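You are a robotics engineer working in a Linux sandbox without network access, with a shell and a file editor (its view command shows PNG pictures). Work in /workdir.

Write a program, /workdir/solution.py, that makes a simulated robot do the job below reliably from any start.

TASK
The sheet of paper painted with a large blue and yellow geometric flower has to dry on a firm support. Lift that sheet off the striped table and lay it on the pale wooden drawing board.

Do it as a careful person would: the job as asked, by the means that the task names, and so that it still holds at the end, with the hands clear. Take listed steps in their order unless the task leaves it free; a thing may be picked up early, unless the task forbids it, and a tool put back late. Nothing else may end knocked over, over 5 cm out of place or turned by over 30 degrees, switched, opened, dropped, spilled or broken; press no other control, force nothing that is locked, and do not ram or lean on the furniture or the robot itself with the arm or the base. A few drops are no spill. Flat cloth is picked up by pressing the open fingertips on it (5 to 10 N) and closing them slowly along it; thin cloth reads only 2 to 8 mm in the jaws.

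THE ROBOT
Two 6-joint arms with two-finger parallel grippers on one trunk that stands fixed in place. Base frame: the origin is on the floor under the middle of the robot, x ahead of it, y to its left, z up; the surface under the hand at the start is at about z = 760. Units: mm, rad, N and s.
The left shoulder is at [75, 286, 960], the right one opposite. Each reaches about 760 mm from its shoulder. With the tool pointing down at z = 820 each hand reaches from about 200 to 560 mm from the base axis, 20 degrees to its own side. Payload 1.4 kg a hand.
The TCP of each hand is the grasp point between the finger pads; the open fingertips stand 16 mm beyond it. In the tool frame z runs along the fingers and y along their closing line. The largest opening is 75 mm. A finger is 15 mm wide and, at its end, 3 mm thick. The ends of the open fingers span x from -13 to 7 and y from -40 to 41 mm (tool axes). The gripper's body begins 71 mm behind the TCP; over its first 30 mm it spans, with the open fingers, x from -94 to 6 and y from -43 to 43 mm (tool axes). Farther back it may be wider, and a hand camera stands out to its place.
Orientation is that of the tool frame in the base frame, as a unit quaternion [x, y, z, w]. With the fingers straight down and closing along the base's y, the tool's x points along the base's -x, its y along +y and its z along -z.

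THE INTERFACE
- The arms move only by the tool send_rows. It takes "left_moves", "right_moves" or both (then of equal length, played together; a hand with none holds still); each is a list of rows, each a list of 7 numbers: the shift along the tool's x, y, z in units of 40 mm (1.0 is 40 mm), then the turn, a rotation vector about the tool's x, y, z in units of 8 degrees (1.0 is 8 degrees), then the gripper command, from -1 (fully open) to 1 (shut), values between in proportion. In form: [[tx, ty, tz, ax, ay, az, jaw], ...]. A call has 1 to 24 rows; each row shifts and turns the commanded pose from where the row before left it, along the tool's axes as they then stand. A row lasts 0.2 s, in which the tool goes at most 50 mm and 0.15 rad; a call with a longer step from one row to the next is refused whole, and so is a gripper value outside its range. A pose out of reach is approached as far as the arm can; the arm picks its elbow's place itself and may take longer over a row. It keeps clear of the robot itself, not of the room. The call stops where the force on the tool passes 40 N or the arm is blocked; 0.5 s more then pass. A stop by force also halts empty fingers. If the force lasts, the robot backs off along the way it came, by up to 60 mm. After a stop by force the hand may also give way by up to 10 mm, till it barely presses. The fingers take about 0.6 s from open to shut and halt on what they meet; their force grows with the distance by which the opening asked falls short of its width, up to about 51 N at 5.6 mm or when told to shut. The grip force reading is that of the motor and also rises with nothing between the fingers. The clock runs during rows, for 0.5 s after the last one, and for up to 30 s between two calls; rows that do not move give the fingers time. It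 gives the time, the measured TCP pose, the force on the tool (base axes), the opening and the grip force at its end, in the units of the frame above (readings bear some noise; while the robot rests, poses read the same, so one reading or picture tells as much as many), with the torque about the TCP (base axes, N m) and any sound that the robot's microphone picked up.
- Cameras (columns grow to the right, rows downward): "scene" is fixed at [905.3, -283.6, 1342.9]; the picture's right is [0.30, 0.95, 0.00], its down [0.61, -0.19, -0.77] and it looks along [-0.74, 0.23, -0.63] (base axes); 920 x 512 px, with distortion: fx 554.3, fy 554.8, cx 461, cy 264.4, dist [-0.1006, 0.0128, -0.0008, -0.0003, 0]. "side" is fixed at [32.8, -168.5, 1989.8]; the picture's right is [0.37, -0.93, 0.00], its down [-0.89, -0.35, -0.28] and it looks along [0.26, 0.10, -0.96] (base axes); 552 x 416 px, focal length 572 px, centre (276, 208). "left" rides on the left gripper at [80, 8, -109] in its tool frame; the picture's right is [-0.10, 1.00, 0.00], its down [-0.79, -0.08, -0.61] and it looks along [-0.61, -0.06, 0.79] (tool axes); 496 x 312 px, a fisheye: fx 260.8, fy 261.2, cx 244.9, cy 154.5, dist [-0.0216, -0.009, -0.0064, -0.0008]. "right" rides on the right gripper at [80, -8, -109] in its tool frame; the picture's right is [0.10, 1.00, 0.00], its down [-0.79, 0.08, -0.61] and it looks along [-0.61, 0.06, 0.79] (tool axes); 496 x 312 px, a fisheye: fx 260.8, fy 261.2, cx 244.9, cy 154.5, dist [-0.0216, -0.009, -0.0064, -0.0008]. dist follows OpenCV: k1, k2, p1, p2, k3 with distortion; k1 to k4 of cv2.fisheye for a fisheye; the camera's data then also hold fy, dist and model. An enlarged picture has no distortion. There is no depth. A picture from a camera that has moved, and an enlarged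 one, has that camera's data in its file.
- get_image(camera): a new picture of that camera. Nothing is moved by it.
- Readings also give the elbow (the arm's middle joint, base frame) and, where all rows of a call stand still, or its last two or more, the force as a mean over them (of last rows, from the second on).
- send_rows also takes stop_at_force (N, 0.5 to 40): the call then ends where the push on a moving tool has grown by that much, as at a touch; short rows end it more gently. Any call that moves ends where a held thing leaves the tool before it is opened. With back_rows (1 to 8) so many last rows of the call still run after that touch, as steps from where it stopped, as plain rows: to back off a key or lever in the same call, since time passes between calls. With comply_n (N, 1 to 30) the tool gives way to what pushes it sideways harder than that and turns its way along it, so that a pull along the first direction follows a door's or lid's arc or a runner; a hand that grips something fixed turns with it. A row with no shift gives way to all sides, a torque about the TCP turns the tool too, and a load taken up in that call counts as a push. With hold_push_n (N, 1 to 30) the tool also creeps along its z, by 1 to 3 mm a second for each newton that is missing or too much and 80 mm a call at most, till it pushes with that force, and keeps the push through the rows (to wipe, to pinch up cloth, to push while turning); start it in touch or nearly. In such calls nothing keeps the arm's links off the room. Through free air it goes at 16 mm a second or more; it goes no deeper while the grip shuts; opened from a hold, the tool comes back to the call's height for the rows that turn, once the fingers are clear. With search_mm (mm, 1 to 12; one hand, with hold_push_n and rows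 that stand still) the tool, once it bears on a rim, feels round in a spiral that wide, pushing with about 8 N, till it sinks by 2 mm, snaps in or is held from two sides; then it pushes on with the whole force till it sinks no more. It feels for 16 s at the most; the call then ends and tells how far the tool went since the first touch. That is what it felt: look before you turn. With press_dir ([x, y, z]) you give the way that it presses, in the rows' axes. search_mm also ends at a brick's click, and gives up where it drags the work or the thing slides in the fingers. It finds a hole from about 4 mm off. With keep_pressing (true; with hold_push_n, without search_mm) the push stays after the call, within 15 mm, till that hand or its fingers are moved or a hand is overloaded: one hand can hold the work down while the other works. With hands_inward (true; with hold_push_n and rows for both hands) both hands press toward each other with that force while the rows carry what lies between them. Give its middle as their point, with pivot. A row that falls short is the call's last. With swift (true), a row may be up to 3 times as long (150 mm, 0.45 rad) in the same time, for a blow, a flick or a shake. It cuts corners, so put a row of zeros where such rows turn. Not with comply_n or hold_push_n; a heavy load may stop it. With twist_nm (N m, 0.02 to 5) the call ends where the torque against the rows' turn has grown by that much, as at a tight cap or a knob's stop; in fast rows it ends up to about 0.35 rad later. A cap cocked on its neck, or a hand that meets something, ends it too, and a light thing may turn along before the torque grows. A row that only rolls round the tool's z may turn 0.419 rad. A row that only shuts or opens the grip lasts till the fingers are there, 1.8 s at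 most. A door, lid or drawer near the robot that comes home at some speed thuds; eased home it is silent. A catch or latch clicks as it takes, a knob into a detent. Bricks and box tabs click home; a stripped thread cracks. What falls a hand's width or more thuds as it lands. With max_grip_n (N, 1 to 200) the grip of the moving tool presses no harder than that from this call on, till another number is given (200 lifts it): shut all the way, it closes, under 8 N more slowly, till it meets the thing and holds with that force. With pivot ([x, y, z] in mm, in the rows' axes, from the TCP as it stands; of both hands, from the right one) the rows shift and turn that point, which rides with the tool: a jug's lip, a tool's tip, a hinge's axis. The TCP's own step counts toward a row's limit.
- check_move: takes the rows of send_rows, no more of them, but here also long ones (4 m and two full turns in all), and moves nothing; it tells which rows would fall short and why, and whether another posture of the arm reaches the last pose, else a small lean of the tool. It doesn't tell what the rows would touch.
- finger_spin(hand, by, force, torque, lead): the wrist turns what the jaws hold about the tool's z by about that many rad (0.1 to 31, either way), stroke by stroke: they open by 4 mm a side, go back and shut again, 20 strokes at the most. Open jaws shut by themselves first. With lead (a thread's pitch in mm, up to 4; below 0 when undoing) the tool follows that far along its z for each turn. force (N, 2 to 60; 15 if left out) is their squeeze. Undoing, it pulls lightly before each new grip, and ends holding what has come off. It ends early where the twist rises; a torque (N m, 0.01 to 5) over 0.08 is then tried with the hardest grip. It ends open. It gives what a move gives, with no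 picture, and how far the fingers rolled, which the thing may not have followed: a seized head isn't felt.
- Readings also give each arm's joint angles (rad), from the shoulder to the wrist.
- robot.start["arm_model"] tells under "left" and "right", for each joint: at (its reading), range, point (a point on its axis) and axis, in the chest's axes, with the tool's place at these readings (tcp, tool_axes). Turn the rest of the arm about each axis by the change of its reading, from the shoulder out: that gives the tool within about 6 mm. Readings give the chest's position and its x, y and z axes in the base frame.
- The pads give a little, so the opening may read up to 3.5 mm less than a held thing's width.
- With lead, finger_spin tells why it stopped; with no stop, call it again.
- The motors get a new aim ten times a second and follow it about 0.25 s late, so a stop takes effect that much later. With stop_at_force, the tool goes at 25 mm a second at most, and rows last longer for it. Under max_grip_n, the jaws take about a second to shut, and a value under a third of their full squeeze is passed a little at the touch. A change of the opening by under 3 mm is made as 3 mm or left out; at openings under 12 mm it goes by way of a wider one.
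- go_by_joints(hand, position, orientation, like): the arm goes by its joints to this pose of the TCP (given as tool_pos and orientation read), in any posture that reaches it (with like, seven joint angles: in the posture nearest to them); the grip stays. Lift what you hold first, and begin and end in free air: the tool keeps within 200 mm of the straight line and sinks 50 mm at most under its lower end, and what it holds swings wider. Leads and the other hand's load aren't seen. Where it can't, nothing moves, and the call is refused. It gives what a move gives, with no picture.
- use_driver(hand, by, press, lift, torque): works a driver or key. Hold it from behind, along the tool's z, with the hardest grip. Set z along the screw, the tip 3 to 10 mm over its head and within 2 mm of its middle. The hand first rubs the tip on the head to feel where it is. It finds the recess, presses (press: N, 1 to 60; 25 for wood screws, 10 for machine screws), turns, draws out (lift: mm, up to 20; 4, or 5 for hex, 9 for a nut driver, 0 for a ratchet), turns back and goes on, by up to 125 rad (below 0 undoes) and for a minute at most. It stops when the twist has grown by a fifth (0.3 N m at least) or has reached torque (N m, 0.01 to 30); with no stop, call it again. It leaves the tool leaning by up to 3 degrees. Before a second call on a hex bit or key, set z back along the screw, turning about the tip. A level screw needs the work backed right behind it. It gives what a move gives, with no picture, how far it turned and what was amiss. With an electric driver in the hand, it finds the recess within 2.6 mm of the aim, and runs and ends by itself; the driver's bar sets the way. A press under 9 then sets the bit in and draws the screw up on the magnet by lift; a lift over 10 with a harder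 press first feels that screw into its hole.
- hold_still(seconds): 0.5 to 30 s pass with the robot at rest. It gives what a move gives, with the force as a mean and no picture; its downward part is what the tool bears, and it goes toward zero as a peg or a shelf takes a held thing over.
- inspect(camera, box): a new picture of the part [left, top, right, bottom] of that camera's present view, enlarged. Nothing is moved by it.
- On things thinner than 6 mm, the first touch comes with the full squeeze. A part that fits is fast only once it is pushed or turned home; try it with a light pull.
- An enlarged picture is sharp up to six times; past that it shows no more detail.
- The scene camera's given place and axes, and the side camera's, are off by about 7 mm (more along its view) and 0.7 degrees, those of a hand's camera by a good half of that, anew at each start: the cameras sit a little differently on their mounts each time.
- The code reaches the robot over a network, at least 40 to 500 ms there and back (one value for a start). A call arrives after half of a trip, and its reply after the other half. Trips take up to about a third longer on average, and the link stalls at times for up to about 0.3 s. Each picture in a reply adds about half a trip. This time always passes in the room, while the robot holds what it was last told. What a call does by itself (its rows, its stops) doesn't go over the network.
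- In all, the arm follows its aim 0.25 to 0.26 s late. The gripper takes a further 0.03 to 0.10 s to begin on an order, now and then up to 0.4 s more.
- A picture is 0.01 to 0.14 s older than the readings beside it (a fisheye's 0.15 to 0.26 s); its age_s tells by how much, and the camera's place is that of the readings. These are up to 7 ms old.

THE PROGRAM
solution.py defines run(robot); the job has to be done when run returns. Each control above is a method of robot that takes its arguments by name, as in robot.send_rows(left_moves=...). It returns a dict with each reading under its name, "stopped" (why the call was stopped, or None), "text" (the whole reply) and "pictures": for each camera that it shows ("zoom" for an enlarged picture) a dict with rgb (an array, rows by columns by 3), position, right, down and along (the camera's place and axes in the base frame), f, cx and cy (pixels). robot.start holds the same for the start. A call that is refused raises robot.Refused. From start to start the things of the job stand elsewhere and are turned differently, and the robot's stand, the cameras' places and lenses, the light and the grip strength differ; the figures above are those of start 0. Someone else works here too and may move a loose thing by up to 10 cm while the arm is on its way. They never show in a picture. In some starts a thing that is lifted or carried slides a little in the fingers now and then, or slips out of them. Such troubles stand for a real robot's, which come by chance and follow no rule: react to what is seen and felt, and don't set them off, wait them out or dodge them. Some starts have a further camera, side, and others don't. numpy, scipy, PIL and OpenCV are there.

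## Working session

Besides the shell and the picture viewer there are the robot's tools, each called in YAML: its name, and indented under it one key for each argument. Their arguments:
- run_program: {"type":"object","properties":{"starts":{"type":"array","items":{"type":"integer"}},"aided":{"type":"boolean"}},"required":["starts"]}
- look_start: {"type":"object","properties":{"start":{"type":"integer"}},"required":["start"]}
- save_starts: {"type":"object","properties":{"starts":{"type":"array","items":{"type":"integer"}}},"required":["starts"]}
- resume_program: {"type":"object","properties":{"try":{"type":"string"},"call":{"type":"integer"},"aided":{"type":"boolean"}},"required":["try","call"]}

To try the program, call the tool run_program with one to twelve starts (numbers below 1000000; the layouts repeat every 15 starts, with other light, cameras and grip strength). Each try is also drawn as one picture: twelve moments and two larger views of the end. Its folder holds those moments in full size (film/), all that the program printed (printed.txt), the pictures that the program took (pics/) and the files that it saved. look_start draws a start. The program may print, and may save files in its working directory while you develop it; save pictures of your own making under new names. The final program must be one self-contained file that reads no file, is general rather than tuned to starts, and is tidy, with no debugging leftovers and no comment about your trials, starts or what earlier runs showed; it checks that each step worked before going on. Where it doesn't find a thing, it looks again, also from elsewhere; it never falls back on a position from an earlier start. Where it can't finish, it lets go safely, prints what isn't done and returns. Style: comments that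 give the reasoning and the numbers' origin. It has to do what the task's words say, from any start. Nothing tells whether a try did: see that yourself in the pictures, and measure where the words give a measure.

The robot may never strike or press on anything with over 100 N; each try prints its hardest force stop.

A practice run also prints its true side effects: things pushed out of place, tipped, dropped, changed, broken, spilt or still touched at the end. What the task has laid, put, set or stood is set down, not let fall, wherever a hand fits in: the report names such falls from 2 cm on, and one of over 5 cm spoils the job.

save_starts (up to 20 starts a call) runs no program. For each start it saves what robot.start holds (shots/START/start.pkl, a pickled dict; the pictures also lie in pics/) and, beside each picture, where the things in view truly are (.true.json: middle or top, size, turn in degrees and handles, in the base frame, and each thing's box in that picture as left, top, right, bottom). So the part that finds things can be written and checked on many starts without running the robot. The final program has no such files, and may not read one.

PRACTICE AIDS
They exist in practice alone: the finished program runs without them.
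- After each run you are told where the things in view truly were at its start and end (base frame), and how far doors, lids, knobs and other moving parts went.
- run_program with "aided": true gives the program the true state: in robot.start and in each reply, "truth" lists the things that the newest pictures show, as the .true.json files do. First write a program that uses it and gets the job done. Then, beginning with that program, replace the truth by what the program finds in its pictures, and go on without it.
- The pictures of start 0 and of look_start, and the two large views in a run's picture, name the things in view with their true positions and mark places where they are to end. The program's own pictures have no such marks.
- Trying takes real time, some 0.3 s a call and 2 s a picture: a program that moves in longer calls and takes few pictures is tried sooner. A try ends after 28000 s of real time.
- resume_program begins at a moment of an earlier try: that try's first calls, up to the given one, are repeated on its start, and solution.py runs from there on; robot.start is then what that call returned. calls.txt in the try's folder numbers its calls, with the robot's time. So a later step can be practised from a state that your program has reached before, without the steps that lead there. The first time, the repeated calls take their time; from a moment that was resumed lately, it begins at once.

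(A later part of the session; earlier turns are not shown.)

```bash
cd /workdir; cat src/d_job.py; cat dev/harness.py dev/build.sh
```

```text
# ---------------------------------------------------------------- the job

OPEN, NARROW = 50.0, 16.0
UPRIGHT, RAMP, SKEW = 20.0, 52.0, 15.0
CORNER_HEIGHT = 2.5
HOLD_DISTANCE, HOLD_FORCE, DRAG_FORCE = 135.0, 4.0, 1.2
GRIP_HEIGHT, GRIP_TO_MIDDLE, CARRY_HEIGHT = 24.0, 72.0, 150.0
CLOSE_UP = [135, 80, 245, 170]


class Press:
    """A fingertip set down on the sheet, which holds it there or drags it along."""

    def __init__(self, rig, arm, spot, axes):
        rig.move(arm.goal(spot + UP * 25, axes, NARROW))
        rig.move(arm.goal(spot, axes, push=-UP * HOLD_FORCE), seconds=1.4)
        self.arm, self.tip, self.axes = arm, arm.tip(), arm.pose()[1]

    def drag(self, shift):
        self.tip = self.tip + shift
        return self.arm.goal(self.tip, self.axes, push=shift / np.linalg.norm(shift) * DRAG_FORCE - UP * HOLD_FORCE)

    def release(self, drift=0.0):
        return self.arm.goal(self.tip + drift + UP * 25, self.axes)


class Job:
    def __init__(self, robot):
        self.rig = Rig(robot)
        self.taker, self.helper = self.rig.arms["right"], self.rig.arms["left"]
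        self.board = None
        self.heading = 50.0

    # ---- looking

    def look_round(self, *cameras):
        return {camera: self.rig.look(camera) for camera in self.rig.first_views if not cameras or camera in cameras}

    def sheet_fits(self, views):
        fits = {camera: find_sheet(view) for camera, view in views.items()}
        for camera, fit in fits.items():
            if fit and self.board and self.board.margin(fit.middle) > 0:
                fits[camera] = find_sheet(views[camera], BOARD_Z + 1)
        fits = {camera: fit for camera, fit in fits.items() if fit}
        print("sheet", {camera: (fit.middle[:2], round(fit.heading), round(float(fit.score), 2)) for camera, fit in fits.items()})
        return fits

    def board_fits(self, views):
        fits = {camera: find_board(view) for camera, view in views.items()}
        fits = {camera: fit for camera, fit in fits.items() if fit}
        print("board", {camera: (fit.middle[:2], round(fit.heading), round(float(fit.score), 2)) for camera, fit in fits.items()})
        if fits:
            self.board = combine(list(fits.values()))
        return fits

    def lookout(self, arm, turn=0):
        tip, heading = ([300, -260, 1000], 120 + turn) if arm is self.taker else ([330, 400, 1030], -150 + turn)
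        return arm.goal(np.array(tip, float), arm.posture(heading, 0))

    def take_stock(self, views):
        for turn in (0, -20, 20, None):
            boards, sheets = self.board_fits(views), self.sheet_fits(views)
            if boards and sheets:
                both = [camera for camera in sheets if camera in boards] or None
                self.board = combine([boards[camera] for camera in both or boards])
                return combine([sheets[camera] for camera in both or sheets])
            if turn is not None:
                self.rig.move(self.lookout(self.taker, turn), self.lookout(self.helper, turn))
                views = self.look_round()
        return None

    # ---- picking up

    def corner_of(self, sheet, heading):
        """The corner whose way inward is nearest to this heading, and that way."""
        quarter = round(wrap(heading - sheet.heading - 225) / 90)
        return flat(sheet.corners()[quarter % 4]) + UP * TABLE_Z, wrap(sheet.heading + 225 + 90 * quarter)

    def plan_scoop(self, sheet):
        taker, helper = self.taker, self.helper
        for wish in (self.heading, 50):
            corner, heading = self.corner_of(sheet, wish)
            spot = corner + level(heading) * HOLD_DISTANCE
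            if taker.reaches((corner + UP * 50, taker.posture(heading, UPRIGHT)),
                             (corner, taker.posture(heading, RAMP, SKEW))):
                for lean in (45, 51, 57):
                    axes = helper.posture(heading - 90, lean)
                    if helper.reaches((spot + UP * 25, axes), (spot + level(heading) * 12, axes)):
                        return corner, heading, axes
        return None

    def approach(self, sheet):
        rig, taker, helper = self.rig, self.taker, self.helper
        for height in (50, 50, 70, 90):
            plan = self.plan_scoop(sheet)
            if plan is None:
                raise Trouble("the painting lies where no corner can be taken")
            corner, heading, axes = plan
            standby = corner + level(heading) * HOLD_DISTANCE + level(heading + 90) * 110 + UP * 130
            rig.move(taker.goal(corner - level(heading) * 10 + UP * height, taker.posture(heading, UPRIGHT), OPEN),
                     helper.goal(standby, axes, NARROW))
            finger = find_finger(rig.look("right", CLOSE_UP), taker)
            print("finger", finger)
            if finger is not None:
                taker.camera_at -= finger @ taker.pose()[1]
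            views = self.look_round()
            fits = self.sheet_fits(views)
            before, sheet = sheet, combine(list(fits.values())) if fits else sheet
            if finger is not None and "right" in fits and np.linalg.norm(sheet.middle - before.middle) < 25:
                taker.correct(views["right"], fits["right"].error)
                corner, heading = self.corner_of(sheet, heading)
                return self.corner_of(fits["right"], heading), corner + level(heading) * HOLD_DISTANCE, axes
        raise Trouble("the right hand gets no clear view of the painting")

    def corner_offset(self, plane, height=0.0):
        taker = self.taker
        view, tip = self.rig.look("right", CLOSE_UP), taker.tip()
        near = tip + plane[0] * 8 + UP * (CORNER_HEIGHT - height)
        corner = find_corner(view, taker, near, heading_of(plane[0]), 18)
        print("corner", None if corner is None else plane @ (corner - tip) - [2.7, -1], "height %.1f" % (tip[2] - TABLE_Z))
        return None if corner is None else plane @ (corner - tip) - [2.7, -1]

    def set_fingertip(self, corner, plane):
        rig, taker = self.rig, self.taker
        axes = taker.posture(heading_of(plane[0]), UPRIGHT)
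        rig.move(taker.goal(corner - plane[0] * 12 + UP * 18, axes), seconds=0.8)
        offset = self.corner_offset(plane, taker.tip()[2] - TABLE_Z)
        for _ in range(4):
            if offset is None:
                raise Trouble("the corner is not where it was")
            spot = flat(taker.tip() + (offset - [8, 0]) @ plane) + UP * TABLE_Z
            rig.move(taker.goal(spot + UP * 11, axes), seconds=0.6)
            for depth in (6, 12, 18):
                rig.move(taker.goal(spot - UP * depth, axes), seconds=0.8)
                if taker.tip()[2] > TABLE_Z - depth + 4.5:
                    break
            else:
                raise Trouble("the fingertip does not meet the table")
            taker.shift[2] += TABLE_Z - taker.tip()[2]
            offset = self.corner_offset(plane)
            if offset is not None and 2 < offset[0] < 14 and abs(offset[1]) < 1.5 + 0.4 * offset[0]:
                return offset
        raise Trouble("the fingertip does not come to rest before the corner")

    def feed_to_pad(self, press, plane, offset):
        for _ in range(10):
            gap, side = offset
            self.rig.move(press.drag(-np.array([min(max(gap / 2, 2), 4), 0.6 * side]) @ plane), seconds=0.6)
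            offset = self.corner_offset(plane)
            if offset is None:
                break
            if offset[0] < 1.4 or (offset[0] < 2.8 and gap - offset[0] < 0.3):
                if abs(offset[1]) < 4.5:
                    return offset
                break
        raise Trouble("the corner does not meet the pad")

    def scoop(self, press, plane, offset):
        rig, taker = self.rig, self.taker
        tip, ahead, heading = taker.tip(), plane[0], heading_of(plane[0])
        rig.move(press.drag(-ahead * 2.5), seconds=0.4)
        for part in (0.5, 1):
            axes = taker.posture(heading, UPRIGHT + (RAMP - UPRIGHT) * part, SKEW * part)
            rig.move(taker.goal(tip, axes, push=-UP * 2.5), press.drag(-ahead * 1.5), seconds=1.6)
            self.corner_offset(plane)
        taker.shift[2] += TABLE_Z - taker.tip()[2]
        rig.move(press.drag(-ahead * 5), seconds=0.6)
        now = self.corner_offset(plane)
        if now is not None and now[1] > offset[1] - 3.5:
            raise Trouble("the corner does not ride up the pad")
        rig.move(press.drag(-ahead * 6), seconds=0.6)
        rig.move(taker.goal(taker.tip() + ahead * 20 + UP * GRIP_HEIGHT, axes, 14), seconds=1.4)
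        rig.move(taker.grip(0), seconds=0.8)
        self.check_grip()

    def holding(self):
        return self.taker.opening == 0 and self.taker.width() > 0.6

    def check_grip(self):
        if not self.holding():
            raise Trouble("the painting is not in the jaws")

    def pick_up(self, sheet):
        rig, taker = self.rig, self.taker
        (corner, self.heading), spot, axes = self.approach(sheet)
        plane = np.array([level(self.heading), level(self.heading + 90)])
        press = Press(rig, self.helper, spot, axes)
        rig.move(press.drag(-plane[0] * 3), seconds=0.6)
        offset = self.feed_to_pad(press, plane, self.set_fingertip(corner, plane))
        self.scoop(press, plane, offset)
        rig.move(press.release(plane[0] * 5), seconds=0.8)
        rig.move(taker.goal(flat(taker.tip()) + UP * (TABLE_Z + CARRY_HEIGHT), taker.posture(self.heading, RAMP, SKEW)),
                 self.lookout(self.helper))
        self.check_grip()

    # ---- laying down

    def lay_heading(self):
        taker, middle = self.taker, self.board.middle
        def cost(heading):
            return abs(wrap(heading - self.board.heading - 45, 90)) + abs(heading - 100) ** 2 / 50
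        for heading in sorted(range(20, 135, 5), key=cost):
            axes, tip = taker.posture(heading, RAMP, SKEW), middle - level(heading) * GRIP_TO_MIDDLE
            if taker.reaches((tip + UP * CARRY_HEIGHT, axes), (tip, axes), (tip - level(heading) * 55, axes)):
                return heading
        raise Trouble("the board is out of reach")

    def carry(self):
        self.board_fits(self.look_round("scene", "side", "left"))
        for _ in range(4):
            middle, heading = self.board.middle, self.lay_heading()
            tip = flat(middle - level(heading) * GRIP_TO_MIDDLE) + UP * (TABLE_Z + CARRY_HEIGHT)
            self.heading = heading
            self.rig.move(self.taker.goal(tip, self.taker.posture(heading, RAMP, SKEW)), seconds=2.4)
            self.check_grip()
            self.board_fits(self.look_round("scene", "side", "left"))
            if np.linalg.norm(self.board.middle - middle) < 25:
                return middle - level(heading) * GRIP_TO_MIDDLE
        raise Trouble("the board does not stay in place")

    def set_down(self, spot):
        rig, taker = self.rig, self.taker
        axes, back = taker.posture(self.heading, RAMP, SKEW), -level(self.heading)
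        rig.move(taker.goal(spot + UP * (GRIP_HEIGHT + 4), axes), seconds=2.4)
        rig.move(taker.goal(spot + back * 10 + UP * 15, axes, 30), seconds=1.0)
        rig.move(taker.goal(spot + back * 55 + UP * 15, axes), seconds=1.6)
        rig.move(taker.goal(spot + back * 70 + UP * 90, axes))

    # ---- sliding

    def slide(self, spot, shift):
        rig, taker = self.rig, self.taker
        for lean, heading in [(lean, heading) for lean in (30, 50) for heading in (90, 60, 120, 30)]:
            axes = taker.posture(heading, lean)
            if taker.reaches((spot + UP * 100, axes), (spot, axes), (spot + shift, axes)):
                break
        else:
            raise Trouble("the painting is out of reach")
        rig.move(taker.goal(spot + UP * 100, axes, NARROW))
        press = Press(rig, taker, spot, axes)
        steps = int(np.linalg.norm(shift) // 30) + 1
        for _ in range(steps):
            rig.move(press.drag(shift / steps), seconds=1.2)
        rig.move(press.release(), seconds=0.8)

    # ---- the whole

    def let_go(self):
        rig = self.rig
        if self.holding():
            self.set_down(flat(self.taker.tip()) + UP * BOARD_Z)
        for arm in (self.helper, self.taker):
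            if arm.tip()[2] < TABLE_Z + 60:
                axes = arm.pose()[1]
                back = -flat(axes[:, 2]) * (50 if arm is self.taker else 0)
                rig.move(arm.goal(arm.tip() + back + UP * 25, axes, max(arm.opening, NARROW)), seconds=1.2)
                rig.move(arm.goal(arm.tip() + UP * 70, axes))

    def improve(self, sheet):
        board = self.board
        if board.margin(sheet.middle) > -30:
            toward = flat(board.middle - sheet.middle)
            inset = max(0, 25 - board.margin(sheet.middle))
            self.slide(flat(sheet.middle + toward / np.linalg.norm(toward) * inset) + UP * BOARD_Z, toward)
        elif self.plan_scoop(sheet) is None:
            toward = flat([560, -50, 0] - sheet.middle)
            self.slide(flat(sheet.middle) + UP * TABLE_Z, toward * min(1, 70 / np.linalg.norm(toward)))
        else:
            self.pick_up(sheet)
            self.set_down(self.carry())

    def do(self):
        views = self.rig.first_views
        for tries_left in range(8, -1, -1):
            sheet = self.take_stock(views)
            if sheet is None:
                return "the painting or the board is not to be seen"
            print("stock", sheet.middle, self.board.middle, self.board.margin(sheet.corners()))
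            if self.board.margin(sheet.corners()) > 10 and np.linalg.norm(sheet.middle - self.board.middle) < 35:
                return None
            if tries_left == 0:
                return "the painting does not lie well on the board"
            try:
                self.improve(sheet)
            except Trouble as trouble:
                print("Starting over:", trouble)
            self.let_go()
            self.rig.move(self.lookout(self.taker), self.lookout(self.helper))
            views = self.look_round()


def run(robot):
    left_undone = Job(robot).do()
    print("Not done: " + left_undone if left_undone else "The painting lies on the drawing board.")


# ---- development harness
import pickle, traceback
np.set_printoptions(suppress=True, precision=1, linewidth=200)
class Recorder:
    def __init__(s, robot, replay=None, upto=0):
        s.robot, s.log, s.replay, s.upto = robot, [], replay, upto
        s.start = replay[0][2] if replay else robot.start
        s.Refused = getattr(robot, 'Refused', RuntimeError)
        s.log.append(('start', {}, dict(s.start)))
    def __getattr__(s, name):
        def call(**k):
            n = len(s.log)
            if s.replay and n <= s.upto:
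                if n >= len(s.replay): raise SystemExit('end of record')
                assert s.replay[n][0] == name, (n, name, s.replay[n][0])
                r = s.replay[n][2]
                if name == 'send_rows':
                    for key in k:
                        old = s.replay[n][1].get(key)
                        if key.endswith('moves') and (old is None or np.shape(old) != np.shape(k[key]) or np.abs(np.array(old) - k[key]).max() > 1e-3): print('   (replayed call differs)')
                    k = s.replay[n][1]
            else:
                r = getattr(s.robot, name)(**k)
            s.log.append((name, k, dict(r)))
            out = '[%d] %.1f %s' % (n, r.get('clock', 0), name if name != 'send_rows' else '')
            if name == 'send_rows':
                for side in ('right', 'left'):
                    if side + '_moves' in k: out += ' %s %s F%s w %.1f/%.0f' % (side[0].upper(), np.array(r[side + '_tool_pos']), np.array(r[side + '_ft_force']), r[side + '_grip_width'], r[side + '_gripper_force'])
                out += ' ' + str(r['stopped'] or '') + ''.join(' %s: %s' % (a, v) for a, v in r.items() if 'reach' in a or 'sound' in a)
            else:
                out += ' ' + str(k.get('camera', ''))
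                for t in r.get('truth') or []:
                    if t['name'] == 'flower painting': out += ' TRUE %s %s top %d open %s' % (np.array(t['centre']).astype(int), ' '.join(str(np.array(c).astype(int)) for c in t['own_corners']), t['top_z'], t['lies_open'])
            print(out)
            return r
        return call
_run = run
def run(robot):
    replay = pickle.load(open(REPLAY[0], 'rb')) if REPLAY else None
    rec = Recorder(robot, replay, REPLAY[1] if REPLAY else 0)
    try: _run(rec)
    except Exception: traceback.print_exc(file=__import__('sys').stdout)
    finally:
        if robot is not None: pickle.dump(rec.log, open('rec.pkl', 'wb'))
#!/bin/bash
# build.sh [final | run call]
cd /workdir
cat src/a_head.py src/b_vision.py src/c_arms.py src/d_job.py > solution.py
if [ "$1" != final ]; then
  cat dev/harness.py >> solution.py
  if [ -n "$1" ]; then echo "REPLAY = ('/workdir/runs/$1/rec.pkl', $2)" >> solution.py; else echo "REPLAY = None" >> solution.py; fi
fi
python3 -m py_compile solution.py
```

```bash
cd /workdir; cat src/b_vision.py
```

```text
# ---------------------------------------------------------------- seeing

def camera_axes(picture):
    return Rotation.from_matrix([picture["right"], picture["down"], picture["along"]]).as_matrix()


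class View:
    """One picture: its camera's geometry, and what kind of surface each pixel shows."""

    def __init__(self, picture, arm=None, tint=None):
        self.lens = picture
        self.on_hand = arm is not None
        self.origin, self.axes = arm.camera() if arm else (np.array(picture["position"]), camera_axes(picture))
        self.rgb = cv2.GaussianBlur(picture["rgb"].astype(np.float32), (0, 0), 0.8) + 3

        # Ratios of colours do not change in shadow. Counted from the table's own
        # log(blue / red), which takes out the camera's colour cast, the board lies
        # at about 0.3, white paper at 0.75 and the blue petals above 1.
        red, green, blue = np.moveaxis(self.rgb, 2, 0)
        bluish, greenish = np.log(blue / red), np.log(green / red)
        spots = grid(WORK_AREA, 10.0, TABLE_Z)
        seen = self.sample(np.dstack([bluish, red]), spots).reshape(-1, 2)
        wood = seen[seen[:, 0] < -0.3]
        if len(wood) < 50:
            wood = np.array([[-0.75, 100.0]])    # the table under white light
        self.tint = np.percentile(wood[:, 0], 25) if tint is None else tint
        brightness = np.median(wood[:, 1])
        blueness = bluish - self.tint
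        # In all wood, log(green / red) is at most a third of log(blue / red);
        # yellow and green paint lie 0.3 above that line.
        paint = greenish - bluish / 3 > 0.2
        lit = blue > 0.7 * brightness            # the grey robot stays under 0.55
        is_wood = (blueness < 0.52) & ~paint
        is_board = is_wood & (blueness > 0.19) & (red > 0.7 * brightness)
        self.wood = is_wood.astype(np.float32)
        self.board = is_board.astype(np.float32)
        self.table = (is_wood & (blueness <= 0.19)).astype(np.float32)
        self.paper = (((blueness >= 0.52) & lit) | paint).astype(np.float32)
        self.petals = ((blueness > 1.0) & lit).astype(np.float32)

    def pixels(self, points, error=None):
        """Where points of the room lie in the picture (OpenCV's lens models)."""
        origin, axes = self.origin, self.axes
        if error is not None:
            origin, axes = origin + error[:3], axes @ rot(error[3:]).T
        x, y, z = np.moveaxis((points - origin) @ axes.T, -1, 0)
        k = self.lens.get("dist")
        if self.lens.get("model") == "fisheye":
            radius = np.hypot(x, y) + 1e-9
            angle = np.arctan2(radius, z)
            scale = angle * np.polyval([*k[::-1], 1], angle ** 2) / radius
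            u, v, valid = x * scale, y * scale, angle < 1.1
        else:
            u, v = x / np.maximum(z, 1), y / np.maximum(z, 1)
            r2 = u * u + v * v
            valid = (z > 1) & (r2 < 1.5)
            if k is not None:
                scale = np.polyval([k[4], k[1], k[0], 1], r2)
                u, v = (u * scale + 2 * k[2] * u * v + k[3] * (r2 + 2 * u * u),
                        v * scale + 2 * k[3] * u * v + k[2] * (r2 + 2 * v * v))
        f = self.lens["f"]
        found = np.stack([self.lens["cx"] + f * u, self.lens["cy"] + self.lens.get("fy", f) * v], -1)
        return np.where(valid[..., None], found, -1e4)

    def sample(self, layer, points, error=None):
        """A layer's values at a 2-D array of points; 0 where they are out of view."""
        return cv2.remap(layer, self.pixels(points, error).astype(np.float32), None, cv2.INTER_LINEAR)


def grid(area, step, z):
    x, y = np.meshgrid(np.arange(area[0], area[1], step), np.arange(area[2], area[3], step), indexing="ij")
    return np.dstack([x, y, np.full(x.shape, z)])


class Rectangle:
    """A flat thing as found: middle, heading of its first side, and how sure these are."""

    def __init__(self, size, middle, heading, covariance=None, error=None):
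        self.size, self.middle, self.heading = size, np.array(middle, float), heading
        self.covariance = covariance     # of x, y and heading
        self.error = error               # the shift and turn that the camera seems to be off by
        self.score = 0.0                 # how well it looks the part, 0 to 1

    def sides(self):
        return level(self.heading) * self.size[0] / 2, level(self.heading + 90) * self.size[1] / 2

    def corners(self):
        a, b = self.sides()
        return self.middle + np.array([a + b, -a + b, -a - b, a - b])

    def margin(self, points):
        """How far the outermost of these points lies inside the outline."""
        offsets = np.atleast_2d(points) - self.middle
        return min(self.size[i] / 2 - np.abs(offsets @ level(self.heading + 90 * i)).max() for i in (0, 1))

    def doubt(self):
        return np.sqrt(np.linalg.eigvalsh(self.covariance[:2, :2]).max())


def best_rectangle(evidence, spots, size, step):
    """The place and heading at which a rectangle covers the most evidence."""
    reach = int(np.hypot(*size) / 2 / step) + 1
    offsets = grid([-reach, reach + 1] * 2, 1, 0) * step
    best = None
    for heading in range(0, 180, 5):
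        kernel = ((np.abs(offsets @ level(heading)) < size[0] / 2)
                  & (np.abs(offsets @ level(heading + 90)) < size[1] / 2)).astype(np.float32)
        cover = cv2.filter2D(evidence, -1, kernel / kernel.sum(), borderType=cv2.BORDER_CONSTANT)
        index = np.unravel_index(cover.argmax(), cover.shape)
        if best is None or cover[index] > best.score:
            best = Rectangle(size, spots[index], heading)
            best.score = cover[index]
    return best


def fit_outline(view, rough, inside, outside):
    """Fits a rectangle of known size to the edges in one picture.

    The camera's own error is fitted along with it, held to its stated size: 7 mm
    and 0.7 degrees for a fixed camera, about 10 mm and 3.5 degrees on a hand. So a
    hand's picture also tells how high and how tilted that hand truly is.
    """
    shift, turn = (10.0, np.radians(3.5)) if view.on_hand else (7.0, np.radians(0.7))
    spread = np.array([200.0, 200.0, 45.0] + [shift] * 3 + [turn] * 3)
    first = np.array([*rough.middle[:2], rough.heading, 0, 0, 0, 0, 0, 0], float)
    along = np.linspace(0.06, 0.94, 20)[:, None]
    step = max(rough.size) / 200         # about the size of a pixel on the thing

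    def outline(x):
        shape = Rectangle(rough.size, [x[0], x[1], rough.middle[2]], x[2])
        corners = shape.corners()
        points = np.vstack([corners[i - 1] + along * (corners[i] - corners[i - 1]) for i in range(4)])
        return shape, points, np.repeat([level(x[2] + 90 * i) for i in range(4)], len(along), 0)

    x = first.copy()
    for reach in (36, 22, 14, 12):       # steps searched to either side of the outline
        _, points, outward = outline(x)
        lines = points[:, None] + outward[:, None] * step * np.arange(-reach, reach + 1)[:, None]
        within, beyond = (cv2.blur(view.sample(layer, lines, x[3:]), (7, 1)) for layer in (inside, outside))
        edge = within[:, :-8] * beyond[:, 8:]
        found = edge.max(1) > 0.55
        if found.sum() < 15:
            return None
        hits = lines[np.arange(len(lines)), edge.argmax(1) + 4][found]
        rays = (hits - view.origin - x[3:6]) @ rot(x[6:])

        def misfit(x):
            _, points, outward = outline(x)
            origin, turned = view.origin + x[3:6], rays @ rot(x[6:]).T
            hits = origin + turned * ((rough.middle[2] - origin[2]) / turned[:, 2])[:, None]
            off = ((hits - points[found]) * outward[found]).sum(1) / (3 * step)
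            return np.concatenate([np.sign(off) * np.sqrt(np.log1p(off ** 2)), (x - first) / spread])

        result = least_squares(misfit, x, x_scale=spread)
        x = result.x
    agree = np.zeros(len(found), bool)
    agree[found] = np.abs(result.fun[:found.sum()]) < 1
    per_side = agree.reshape(4, -1).sum(1)
    if min(per_side[0] + per_side[2], per_side[1] + per_side[3]) < 6 or agree.sum() < 0.7 * found.sum():
        return None
    shape = outline(x)[0]
    shape.covariance = np.linalg.inv(result.jac.T @ result.jac)[:3, :3]
    shape.error, shape.score = x[3:], rough.score
    return shape


def find_board(view):
    spots = grid(WORK_AREA, 5.0, BOARD_Z)
    rough = best_rectangle(view.sample(view.board - view.table, spots), spots, BOARD_SIZE, 5.0)
    return fit_outline(view, rough, view.board, view.table) if rough.score > 0.25 else None


def find_sheet(view, z=TABLE_Z + 1):
    """The painting is the one thing with a ring of blue petals, 40 to 78 mm from its middle."""
    step = 3.0
    spots = grid(WORK_AREA, step, z)
    offsets = grid([-28, 29] * 2, 1, 0) * step
    radius = np.linalg.norm(offsets, axis=2)
    sector = (np.arctan2(offsets[..., 1], offsets[..., 0]) % (2 * np.pi) // (np.pi / 6)).astype(int)
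    petals = view.sample(view.petals, spots)
    ring = np.zeros(petals.shape, np.float32)
    for i in range(12):                  # each twelfth of the ring counts once, however blue it is
        kernel = ((radius > 40) & (radius < 78) & (sector == i)).astype(np.float32)
        ring += np.minimum(cv2.filter2D(petals, -1, kernel / kernel.sum()) / 0.25, 1) / 12
    # Its middle is pale, which tells it from the blots and pans of the paint box.
    kernel = (radius < 30).astype(np.float32)
    ring *= cv2.filter2D(view.sample(view.paper - view.petals, spots), -1, kernel / kernel.sum())
    row, column = np.unravel_index(ring.argmax(), ring.shape)
    if ring[row, column] < 0.55:
        return None
    near = spots[max(row - 40, 0):row + 41, max(column - 40, 0):column + 41]
    rough = best_rectangle(view.sample(view.paper - view.wood, near), near, SHEET_SIZE, step)
    rough.score = ring[row, column]
    return fit_outline(view, rough, view.paper, view.wood)


def combine(fits):
    """Averages those fits that agree with the most convincing one, each by its certainty."""
    best = max(fits, key=lambda fit: fit.score)
    weight, total = np.zeros((3, 3)), np.zeros(3)
    for fit in fits:
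        offset = np.array([*(fit.middle - best.middle)[:2], wrap(fit.heading - best.heading, 180)])
        if np.hypot(*offset[:2]) < 60 and abs(offset[2]) < 15:
            weight += np.linalg.inv(fit.covariance)
            total += np.linalg.solve(fit.covariance, offset)
    x, y, turn = np.linalg.solve(weight, total)
    return Rectangle(best.size, best.middle + [x, y, 0], best.heading + turn, np.linalg.inv(weight))


def match_outline(view, layer, origin, plane, outline, reach, step=0.25):
    """Slides an open outline over a plane to where a layer is high just inside it and low just outside.

    Gives the shift and the contrast reached there.
    """
    outline = np.array(outline, float)
    low, high = outline.min(0) - 3, outline.max(0) + 3
    inside, band = np.zeros((2, *np.round((high - low) / step).astype(int)), np.uint8)
    line = [np.round((outline - low) / step).astype(np.int32)[:, ::-1]]
    cv2.fillPoly(inside, line, 1)
    cv2.polylines(band, line, False, 1, int(4 / step))
    within, beyond = band * inside, band * (1 - inside)
    kernel = (within / within.sum() - beyond / beyond.sum()).astype(np.float32)
    area = (low[0] - reach, high[0] + reach, low[1] - reach, high[1] + reach)
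    values = view.sample(layer, origin + grid(area, step, 0)[..., :2] @ plane)
    contrast = cv2.matchTemplate(values, kernel, cv2.TM_CCORR)
    index = np.unravel_index(contrast.argmax(), contrast.shape)
    return (np.array(index) * step - reach) @ plane, contrast[index]


# The lower finger as the hand's camera sees it, drawn on the finger's near face
# (tool x = 6.5): mm from the pad along y, and from the finger's end along z.
FINGER_OUTLINE = np.array([(-12, -38), (-7.1, -26), (-2.6, 0), (0, 0), (2, -11), (3.9, -28), (4.7, -38)])


def finger_face(arm):
    position, axes = arm.pose()
    return position + axes @ [6.5, -arm.opening / 2, 16], axes.T[1:]


def find_finger(view, arm):
    """How far the dark finger appears from where it is, which is the error of the camera's mount."""
    red = np.log(view.rgb[..., 0])
    darker = np.tanh((cv2.GaussianBlur(red, (0, 0), 12) - red) / 0.08)
    shift, contrast = match_outline(view, darker, *finger_face(arm), FINGER_OUTLINE, 14)
    return shift if contrast > 0.6 else None


def find_corner(view, arm, near, heading, reach):
    """The point where two edges of the sheet meet, looked for in the level plane through near."""
    paper = 1 - 2 * view.wood
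    origin, plane = finger_face(arm)
    cv2.fillPoly(paper, [view.pixels(origin + FINGER_OUTLINE @ plane).astype(np.int32)], 0)
    plane = np.array([level(heading - 45), level(heading + 45)])
    shift, contrast = match_outline(view, paper, near, plane, [(22, 0), (0, 0), (0, 22)], reach)
    if contrast < 0.8:
        return None
    # A corner may be worn lopsided; what counts is the middle of its first few millimetres.
    offsets = grid((2.5, 5, -9, 9.1), 0.25, 0)[..., :2]
    covered = view.sample(paper, near + shift + offsets @ [level(heading), level(heading + 90)]) > 0
    return near + shift + level(heading + 90) * (offsets[covered, 1].mean() if covered.any() else 0)
```

View /workdir/start0/pics/000_scene.png

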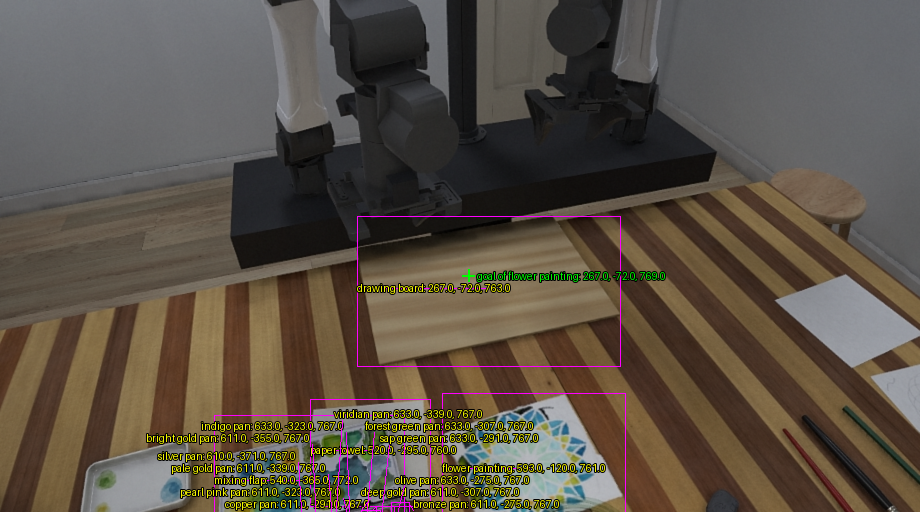

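```bash
cd /workdir; cat runs/018_start5/printed.txt | cut -c1-220 | head -90; cat dev/k4.py; cat dev/mont.py dev/replay.py
```

```text
board {'scene': (array([412.7, 152.2]), 1, 0.99), 'right': (array([416.6, 168.9]), 2, 0.79), 'left': (array([428. , 154.3]), 2, 0.93), 'side': (array([426.4, 168.3]), 1, 0.93)}
sheet {'scene': (array([588. , -85.2]), 2, 0.96), 'right': (array([590.6, -55.2]), 2, 0.93), 'side': (array([601.5, -56.3]), 2, 0.87)}
stock [591.6 -72.4 761. ] [417.3 161.8 766. ] -186.05817809468215
[1] 4.2  R [ 531.2 -150.4  833.6] F[-10.3  -0.8   0.1] w 50.0/0 L [529.4  25.4 903.3] F[ 3.5 -0.3  1.1] w 16.2/0 
[2] 0.0 inspect right TRUE [593 -70 761] [514  12 762] [ 525 -157  763] [ 670 -150  762] [664  15 762] top 763 open 0.0
finger [2.8 3.  1. ]
[3] 0.0 get_image scene TRUE [593 -70 761] [514  12 762] [ 525 -157  763] [ 670 -150  762] [664  15 762] top 763 open 0.0
[4] 0.0 get_image right TRUE [593 -70 761] [514  12 762] [ 525 -157  763] [ 670 -150  762] [664  15 762] top 763 open 0.0
[5] 0.0 get_image left TRUE [593 -70 761] [514  12 762] [ 525 -157  763] [ 670 -150  762] [664  15 762] top 763 open 0.0
[6] 0.0 get_image side TRUE [593 -70 761] [514  12 762] [ 525 -157  763] [ 670 -150  762] [664  15 762] top 763 open 0.0
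sheet {'scene': (array([589.1, -86.1]), 2, 0.94), 'right': (array([592. , -61.7]), 2, 0.92), 'left': (array([599.1, -72.8]), 4, 0.67), 'side': (array([594.3, -63. ]), 2, 0.9)}
[7] 7.2  L [612.6 -58.5 805. ] F[-13.2   6.9   3.6] w 16.2/0 
[8] 9.2  L [612.3 -59.7 786.7] F[-6.3  3.2  8.2] w 15.8/0 
[9] 10.4  L [610.8 -63.3 788.6] F[1.2 1.6 3.2] w 15.8/0 
[10] 11.8  R [ 529.3 -142.9  795.2] F[0.9 0.4 1.7] w 50.0/0 
[11] 0.0 inspect right TRUE [597 -76 761] [519   6 762] [ 529 -162  763] [ 674 -157  762] [669   8 762] top 763 open 0.0
corner [ 8.  -9.6] height 16.9
[12] 13.0  R [ 537.3 -150.8  790.7] F[-6.5  0.   0.1] w 50.0/0 
[13] 14.4  R [ 537.7 -148.3  782.7] F[ 2.8 -1.1  6. ] w 50.0/0 
[14] 0.0 inspect right TRUE [597 -76 761] [519   6 762] [ 529 -163  763] [ 673 -157  762] [669   8 762] top 763 open 0.0
corner [4.6 1.4] height 0.0
[15] 15.7  L [608.5 -66.1 787.8] F[-7.5  5.1  6. ] w 15.8/0 
[16] 0.0 inspect right TRUE [595 -78 761] [517   4 762] [ 526 -165  763] [ 671 -159  762] [667   6 762] top 763 open 0.0
corner [2.1 1.6] height -0.1
[17] 17.0  L [608.9 -66.7 788. ] F[0.4 2.1 4.5] w 15.8/0 
[18] 0.0 inspect right TRUE [595 -79 761] [517   3 762] [ 527 -165  763] [ 672 -160  762] [667   5 762] top 763 open 0.0
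corner [1.6 0.8] height -0.1
[19] 18.3  L [609.1 -67.7 788.4] F[3.6 1.8 4.5] w 15.8/0 
[20] 0.0 inspect right TRUE [596 -80 761] [518   3 762] [ 527 -165  763] [ 672 -161  762] [668   4 762] top 763 open 0.0
corner [1.6 0.7] height -0.1
[21] 19.4  L [608.7 -67.8 788.3] F[-1.   3.6  5.3] w 15.8/0 
[22] 21.5  R [ 532.1 -154.4  787.5] F[ 1.7 -0.1  2. ] w 50.0/0 L [606.9 -70.4 788.7] F[ 6.1 -0.4  3.9] w 15.8/0 
[23] 0.0 inspect right TRUE [594 -83 761] [515   0 762] [ 527 -169  766] [ 671 -163  762] [665   2 762] top 766 open 0.0
corner [ 1.6 -4.3] height 0.1
[24] 23.8  R [ 521.7 -161.6  789.5] F[1.7 1.2 2.4] w 50.0/0 L [605.7 -71.9 788.8] F[2.  1.1 3. ] w 15.8/0 
[25] 0.0 inspect right TRUE [593 -84 761] [514  -2 762] [ 525 -171  763] [ 670 -165  762] [664   1 762] top 763 open 0.0
corner [ 1.1 -2.3] height -0.2
[26] 25.1  L [603.9 -74.5 789.5] F[ 6.6 -1.3  3.1] w 15.8/0 
[27] 0.0 inspect right TRUE [591 -87 761] [512  -4 762] [ 523 -173  762] [ 668 -167  762] [662  -2 762] top 762 open 0.0
corner [-2.1 -1.4] height 0.0
Starting over: the corner does not ride up the pad
[28] 26.9  L [603.1 -71.  810.4] F[-0.4  0.2 -3.1] w 16.2/0 
[29] 27.9  L [602.5 -70.1 878.2] F[-7.7  3.5 -1.6] w 16.2/0 
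[30] 29.7  R [ 485.9 -183.   813. ] F[ 2.8  1.4 -3.1] w 50.0/0 
[31] 30.6  R [ 487.1 -183.5  885.3] F[ 2.2  1.4 -3.3] w 50.0/0 
Traceback (most recent call last):
  File "solution.py", line 810, in run
    try: _run(rec)
         ~~~~^^^^^
  File "solution.py", line 766, in run
    left_undone = Job(robot).do()
  File "solution.py", line 761, in do
    self.rig.move(self.lookout(self.taker), self.lookout(self.helper))
                                            ~~~~~~~~~~~~^^^^^^^^^^^^^
  File "solution.py", line 531, in lookout
    return arm.goal(np.array(tip, float), arm.posture(heading, 0))
           ~~~~~~~~^^^^^^^^^^^^^^^^^^^^^^^^^^^^^^^^^^^^^^^^^^^^^^^
  File "solution.py", line 417, in goal
    raise Trouble(f"the {self.side} hand cannot reach {np.round(tip)}")
<run_path>.Trouble: the left hand cannot reach [ 330.  400. 1030.]
exec(''.join(open('src/'+f).read() for f in ('a_head.py','b_vision.py','c_arms.py')))
import pickle
L=pickle.load(open('runs/017_start7/rec.pkl','rb'))
class R: start=L[0][2]
rig=Rig(R); A=rig.arms['right']; B=rig.arms['left']; rig.state=L[1][2]
def mg(arm,poses):
    m=9
    for tip,ax,w in poses:
        q=arm.angles_for(tip,ax,w)
        m=min(m,-1 if q is None else np.minimum(q-arm.limits[:,0],arm.limits[:,1]-q).min())
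    return ' -- ' if m<0 else '%.2f'%m
for h in (48,75):
  print('heading',h,'cells: A upright / A ramp / B45 / B58')
  for y in (80,-20,-70,-120,-170,-220):
    out='y %4d '%y
    for x in (380,440,500,543,593,643,690,740):
        d=level(h); c=np.array([x,y,760.])-d*110
        out+='| %d %s %s %s %s '%(x,mg(A,[(c-d*10+UP*50,A.posture(h,20),50),(c,A.posture(h,20),50)]),mg(A,[(c,A.posture(h,52,15),50),(c+UP*150+d*20,A.posture(h,52,15),0)]),*[mg(B,[(c+d*135,B.posture(h-90,l),16),(c+d*135+level(h+90)*110+UP*130,B.posture(h-90,l),16)]) for l in (45,58)])
    print(out)
import sys,glob,cv2,numpy as np,os
def mont(files,out,cols=3,w=660):
    ims=[]
    for f in files:
        im=cv2.imread(f); h=int(w*0.63)
        s=min(w/im.shape[1],h/im.shape[0]); im=cv2.resize(im,None,fx=s,fy=s,interpolation=cv2.INTER_CUBIC if s>1 else cv2.INTER_AREA)
        o=np.zeros((h,w,3),np.uint8); o[:im.shape[0],:im.shape[1]]=im[:h,:w]
        cv2.putText(o,os.path.basename(f)[:-4],(5,18),0,.6,(0,255,0),2); ims.append(o)
    while len(ims)%cols: ims.append(np.zeros_like(ims[0]))
    cv2.imwrite(out,np.vstack([np.hstack(ims[i:i+cols]) for i in range(0,len(ims),cols)]),[1,88])
if __name__=='__main__':
    run=sys.argv[1]; cols=int(sys.argv[2]) if len(sys.argv)>2 else 3; w=int(sys.argv[3]) if len(sys.argv)>3 else 560
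    pat=sys.argv[4] if len(sys.argv)>4 else '*'
    fs=[f for f in sorted(glob.glob(f'{run}/pics/{pat}.png')) if not os.path.basename(f).startswith('000')]
    mont(fs,'dev/m.jpg',cols,w)
import sys
src=''.join(open('/workdir/src/'+f).read() for f in ('a_head.py','b_vision.py','c_arms.py','d_job.py'))+open('/workdir/dev/harness.py').read()
exec(src); REPLAY=('/workdir/runs/%s/rec.pkl'%sys.argv[1],10**6); run(None)
```

```bash
cd /workdir; for s in 7 0; do echo == $s; cat runs/018_start$s/printed.txt | cut -c1-200 | sed -n '11,48p'; done
```

```text
== 7
sheet {'scene': (array([547.8, -80.9]), 2, 0.98), 'right': (array([535.3, -68.1]), 3, 0.99), 'left': (array([531. , -62.3]), 2, 0.71), 'side': (array([526.3, -76.5]), 2, 0.9)}
[7] 10.1  L [557.4 -58.  807.3] F[-8.5  5.3  2. ] w 16.0/0 
[8] 12.4  L [553.1 -55.  782.6] F[-8.   4.2  7.8] w 15.7/0 
[9] 14.0  L [551.6 -57.9 783.5] F[ 4.5 -0.5  4.8] w 15.7/0 
[10] 15.7  R [ 477.1 -145.3  802. ] F[-0.4 -0.2  2.3] w 50.2/0 
[11] 0.0 inspect right TRUE [546 -75 761] [468   8 762] [ 478 -161  763] [ 622 -155  762] [618  10 762] top 763 open 0.0
corner [10.4 -8.5] height 17.3
[12] 17.8  R [ 487.6 -148.9  796.3] F[ 1.  -0.6  0.8] w 50.2/0 
[13] 19.5  R [ 486.7 -147.9  789.3] F[ 0.4 -1.   8.4] w 50.2/0 
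[14] 0.0 inspect right TRUE [546 -75 761] [467   8 762] [ 477 -161  763] [ 622 -156  762] [618  10 762] top 763 open 0.0
corner [3.9 3.2] height 0.0
[15] 21.8  R [ 477.2 -150.8  796.7] F[ 8.1  1.3 -1.9] w 50.2/0 
[16] 23.6  R [ 481.7 -148.8  789.4] F[-1.2 -1.7  7. ] w 50.2/0 
[17] 0.0 inspect right TRUE [546 -75 761] [467   7 762] [ 477 -161  763] [ 622 -156  762] [617   9 762] top 763 open 0.0
corner [7.6 0.8] height 0.0
[18] 25.8  L [549.8 -60.2 783.3] F[0.6 2.5 4.6] w 15.7/0 
[19] 0.0 inspect right TRUE [544 -78 761] [466   5 762] [ 475 -164  763] [ 620 -159  762] [616   6 762] top 763 open 0.0
corner [4.4 0.3] height 0.2
[20] 27.9  L [547.8 -63.  783.6] F[4.2 0.1 3.6] w 15.7/0 
[21] 0.0 inspect right TRUE [543 -80 761] [465   3 762] [ 474 -166  763] [ 619 -161  762] [615   4 762] top 763 open 0.0
corner [ 2.3 -0. ] height 0.2
[22] 30.1  L [547.4 -63.3 783.5] F[1.1 0.1 3.1] w 15.7/0 
[23] 0.0 inspect right TRUE [542 -80 761] [464   3 762] [ 474 -166  763] [ 618 -161  762] [614   4 762] top 763 open 0.0
corner [ 1.9 -0.2] height 0.2
[24] 32.3  L [546.6 -64.5 783.4] F[ 5.3 -1.   4.1] w 15.7/0 
[25] 0.0 inspect right TRUE [542 -81 761] [464   2 762] [ 473 -167  763] [ 618 -162  762] [614   3 762] top 763 open 0.0
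corner [ 0.9 -0.4] height 0.2
[26] 34.1  L [546.6 -65.4 783.4] F[2.1 1.5 3.2] w 15.7/0 
[27] 36.6  R [ 473.  -155.2  799. ] F[ 3.  -1.7  4.4] w 50.2/0 L [544.9 -66.5 783.6] F[ 4.9 -1.2  2.4] w 15.7/0 
[28] 0.0 inspect right TRUE [540 -83 761] [462   0 762] [ 471 -169  765] [ 616 -164  762] [612   1 762] top 765 open 0.0
corner [ 0.5 -2. ] height 4.8
[29] 39.7  R [ 462.  -161.8  802.7] F[-6.4 -5.5 13.9] w 49.9/0 L [543.3 -68.2 783.5] F[-0.3  1.3  3.3] w 15.7/0 
[30] 0.0 inspect right TRUE [538 -85 761] [460  -2 762] [ 470 -171  766] [ 614 -166  762] [610   0 762] top 766 open 0.0
corner [ 0.4 -3.6] height 6.1
[31] 41.8  L [540.4 -72.5 783.7] F[ 5.  -0.1  2.7] w 15.7/0 
[32] 0.0 inspect right TRUE [535 -89 761] [457  -7 762] [ 467 -175  770] [ 611 -170  761] [607  -5 762] top 770 open 0.0
corner None height 0.0
[33] 43.9  L [534.9 -77.6 783.6] F[ 5.2 -1.2  1.4] w 15.7/0 
== 0
sheet {'scene': (array([599.1, -99.5]), 2, 0.87), 'right': (array([ 602. , -127.6]), 174, 0.9), 'side': (array([ 583.6, -116.4]), 2, 0.61)}
[7] 10.2  L [613.8 -87.5 807.6] F[-8.6  4.9  1.9] w 16.2/0 
[8] 12.6  L [608.1 -82.7 767.5] F[-0.6 -0.2  2.8] w 16.0/0 
[9] 14.0  L [605.4 -84.7 767.1] F[0.  2.5 4.1] w 15.9/0 
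[10] 15.7  R [ 528.4 -196.5  801.3] F[ 7.4  0.6 -2.3] w 49.4/0 
[11] 0.0 inspect right TRUE [ 595 -123  761] [519 -39 762] [ 524 -208  763] [ 669 -206  762] [669 -41 762] top 763 open 0.0
corner [ 11.5 -10.3] height 15.7
[12] 17.8  R [ 535.9 -203.3  796.1] F[-6.8  0.7  1.3] w 49.4/0 
[13] 19.5  R [ 536.8 -201.1  788.3] F[-4.4 -0.2  6.3] w 49.4/0 
[14] 0.0 inspect right TRUE [ 595 -124  761] [519 -39 762] [ 524 -208  763] [ 669 -206  762] [669 -41 762] top 763 open 0.0
corner [8.5 3.1] height 0.0
[15] 21.6  L [602.2 -90.3 767. ] F[-4.2  3.3  5. ] w 15.9/0 
[16] 0.0 inspect right TRUE [ 593 -129  761] [515 -46 762] [ 524 -215  763] [ 669 -210  762] [665 -45 762] top 763 open 0.0
corner [ 3.5 -1.2] height 0.2
[17] 23.6  L [602.  -89.7 767.7] F[ 9.6 -4.6  0.7] w 15.9/0 
[18] 0.0 inspect right TRUE [ 593 -129  761] [515 -46 762] [ 524 -215  763] [ 669 -209  762] [665 -44 762] top 763 open 0.0
corner [ 3.5 -1.1] height 0.2
[19] 25.7  L [599.6 -89.9 767. ] F[ 6.1 -2.2  1.3] w 15.9/0 
[20] 0.0 inspect right TRUE [ 591 -129  761] [512 -48 762] [ 524 -216  763] [ 669 -209  762] [662 -44 762] top 763 open 0.0
corner [ 2.5 -1.8] height 0.2
[21] 27.8  L [598.2 -90.  766.9] F[ 5.9 -2.   2.5] w 15.9/0 
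[22] 0.0 inspect right TRUE [ 590 -129  761] [510 -49 762] [ 524 -217  763] [ 668 -208  762] [660 -43 762] top 763 open 0.0
corner [ 1.8 -2.2] height 0.2
[23] 29.8  L [596.6 -90.2 767.2] F[ 6.7 -1.7  1.5] w 15.9/0 
[24] 0.0 inspect right TRUE [ 589 -129  761] [508 -49 762] [ 524 -218  763] [ 668 -207  762] [658 -42 762] top 763 open 0.0
corner [ 1.4 -2.3] height 0.2
[25] 31.9  L [594.2 -89.  767. ] F[ 3.8 -0.6  1.6] w 15.9/0 
[26] 0.0 inspect right TRUE [ 587 -128  761] [505 -50 762] [ 524 -218  763] [ 668 -205  762] [655 -40 762] top 763 open 0.0
corner [ 1.8 -2.1] height 0.2
[27] 33.8  L [594.1 -89.5 767.4] F[ 5.9 -0.5  2.6] w 15.9/0 
[28] 36.4  R [ 528.5 -207.   797.1] F[ 4.7 -1.8  4.1] w 49.1/0 L [589.3 -93.9 767.3] F[ 6.5 -1.3  1.4] w 15.9/0 
[29] 0.0 inspect right TRUE [ 583 -133  761] [499 -57 762] [ 522 -224  770] [ 666 -207  762] [648 -43 762] top 770 open 0.0
corner None height 4.0
[30] 39.5  R [ 518.1 -211.3  800.3] F[-4.7 -2.5 11.8] w 49.1/0 L [588.7 -94.3 767. ] F[-2.5  1.7  4.5] w 15.9/0 
[31] 0.0 inspect right TRUE [ 582 -133  761] [498 -57 762] [ 520 -224  769] [ 664 -208  761] [647 -44 762] top 769 open 0.0
corner None height 4.7
[32] 41.6  L [585.8 -98.6 767.4] F[ 9.  -3.6  1.3] w 15.9/0 
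[33] 0.0 inspect right TRUE [ 580 -138  762] [495 -62 762] [ 520 -229  772] [ 663 -211  761] [644 -47 762] top 772 open 0.0
```

```bash
cd /workdir; python3 dev/mont.py runs/018_start0 4 420 '*zoom*'; ls runs/018_start0/pics
```

```text
000_left.json
000_left.png
000_right.json
000_right.png
000_scene.json
000_scene.png
000_side.json
000_side.png
002_zoom.json
002_zoom.png
004_scene.json
004_scene.png
005_right.json
005_right.png
006_left.json
006_left.png
007_side.json
007_side.png
013_zoom.json
013_zoom.png
017_zoom.json
017_zoom.png
019_zoom.json
019_zoom.png
022_zoom.json
022_zoom.png
024_zoom.json
024_zoom.png
026_zoom.json
026_zoom.png
029_zoom.json
029_zoom.png
031_zoom.json
031_zoom.png
035_zoom.json
035_zoom.png
037_zoom.json
037_zoom.png
040_zoom.json
040_zoom.png
```

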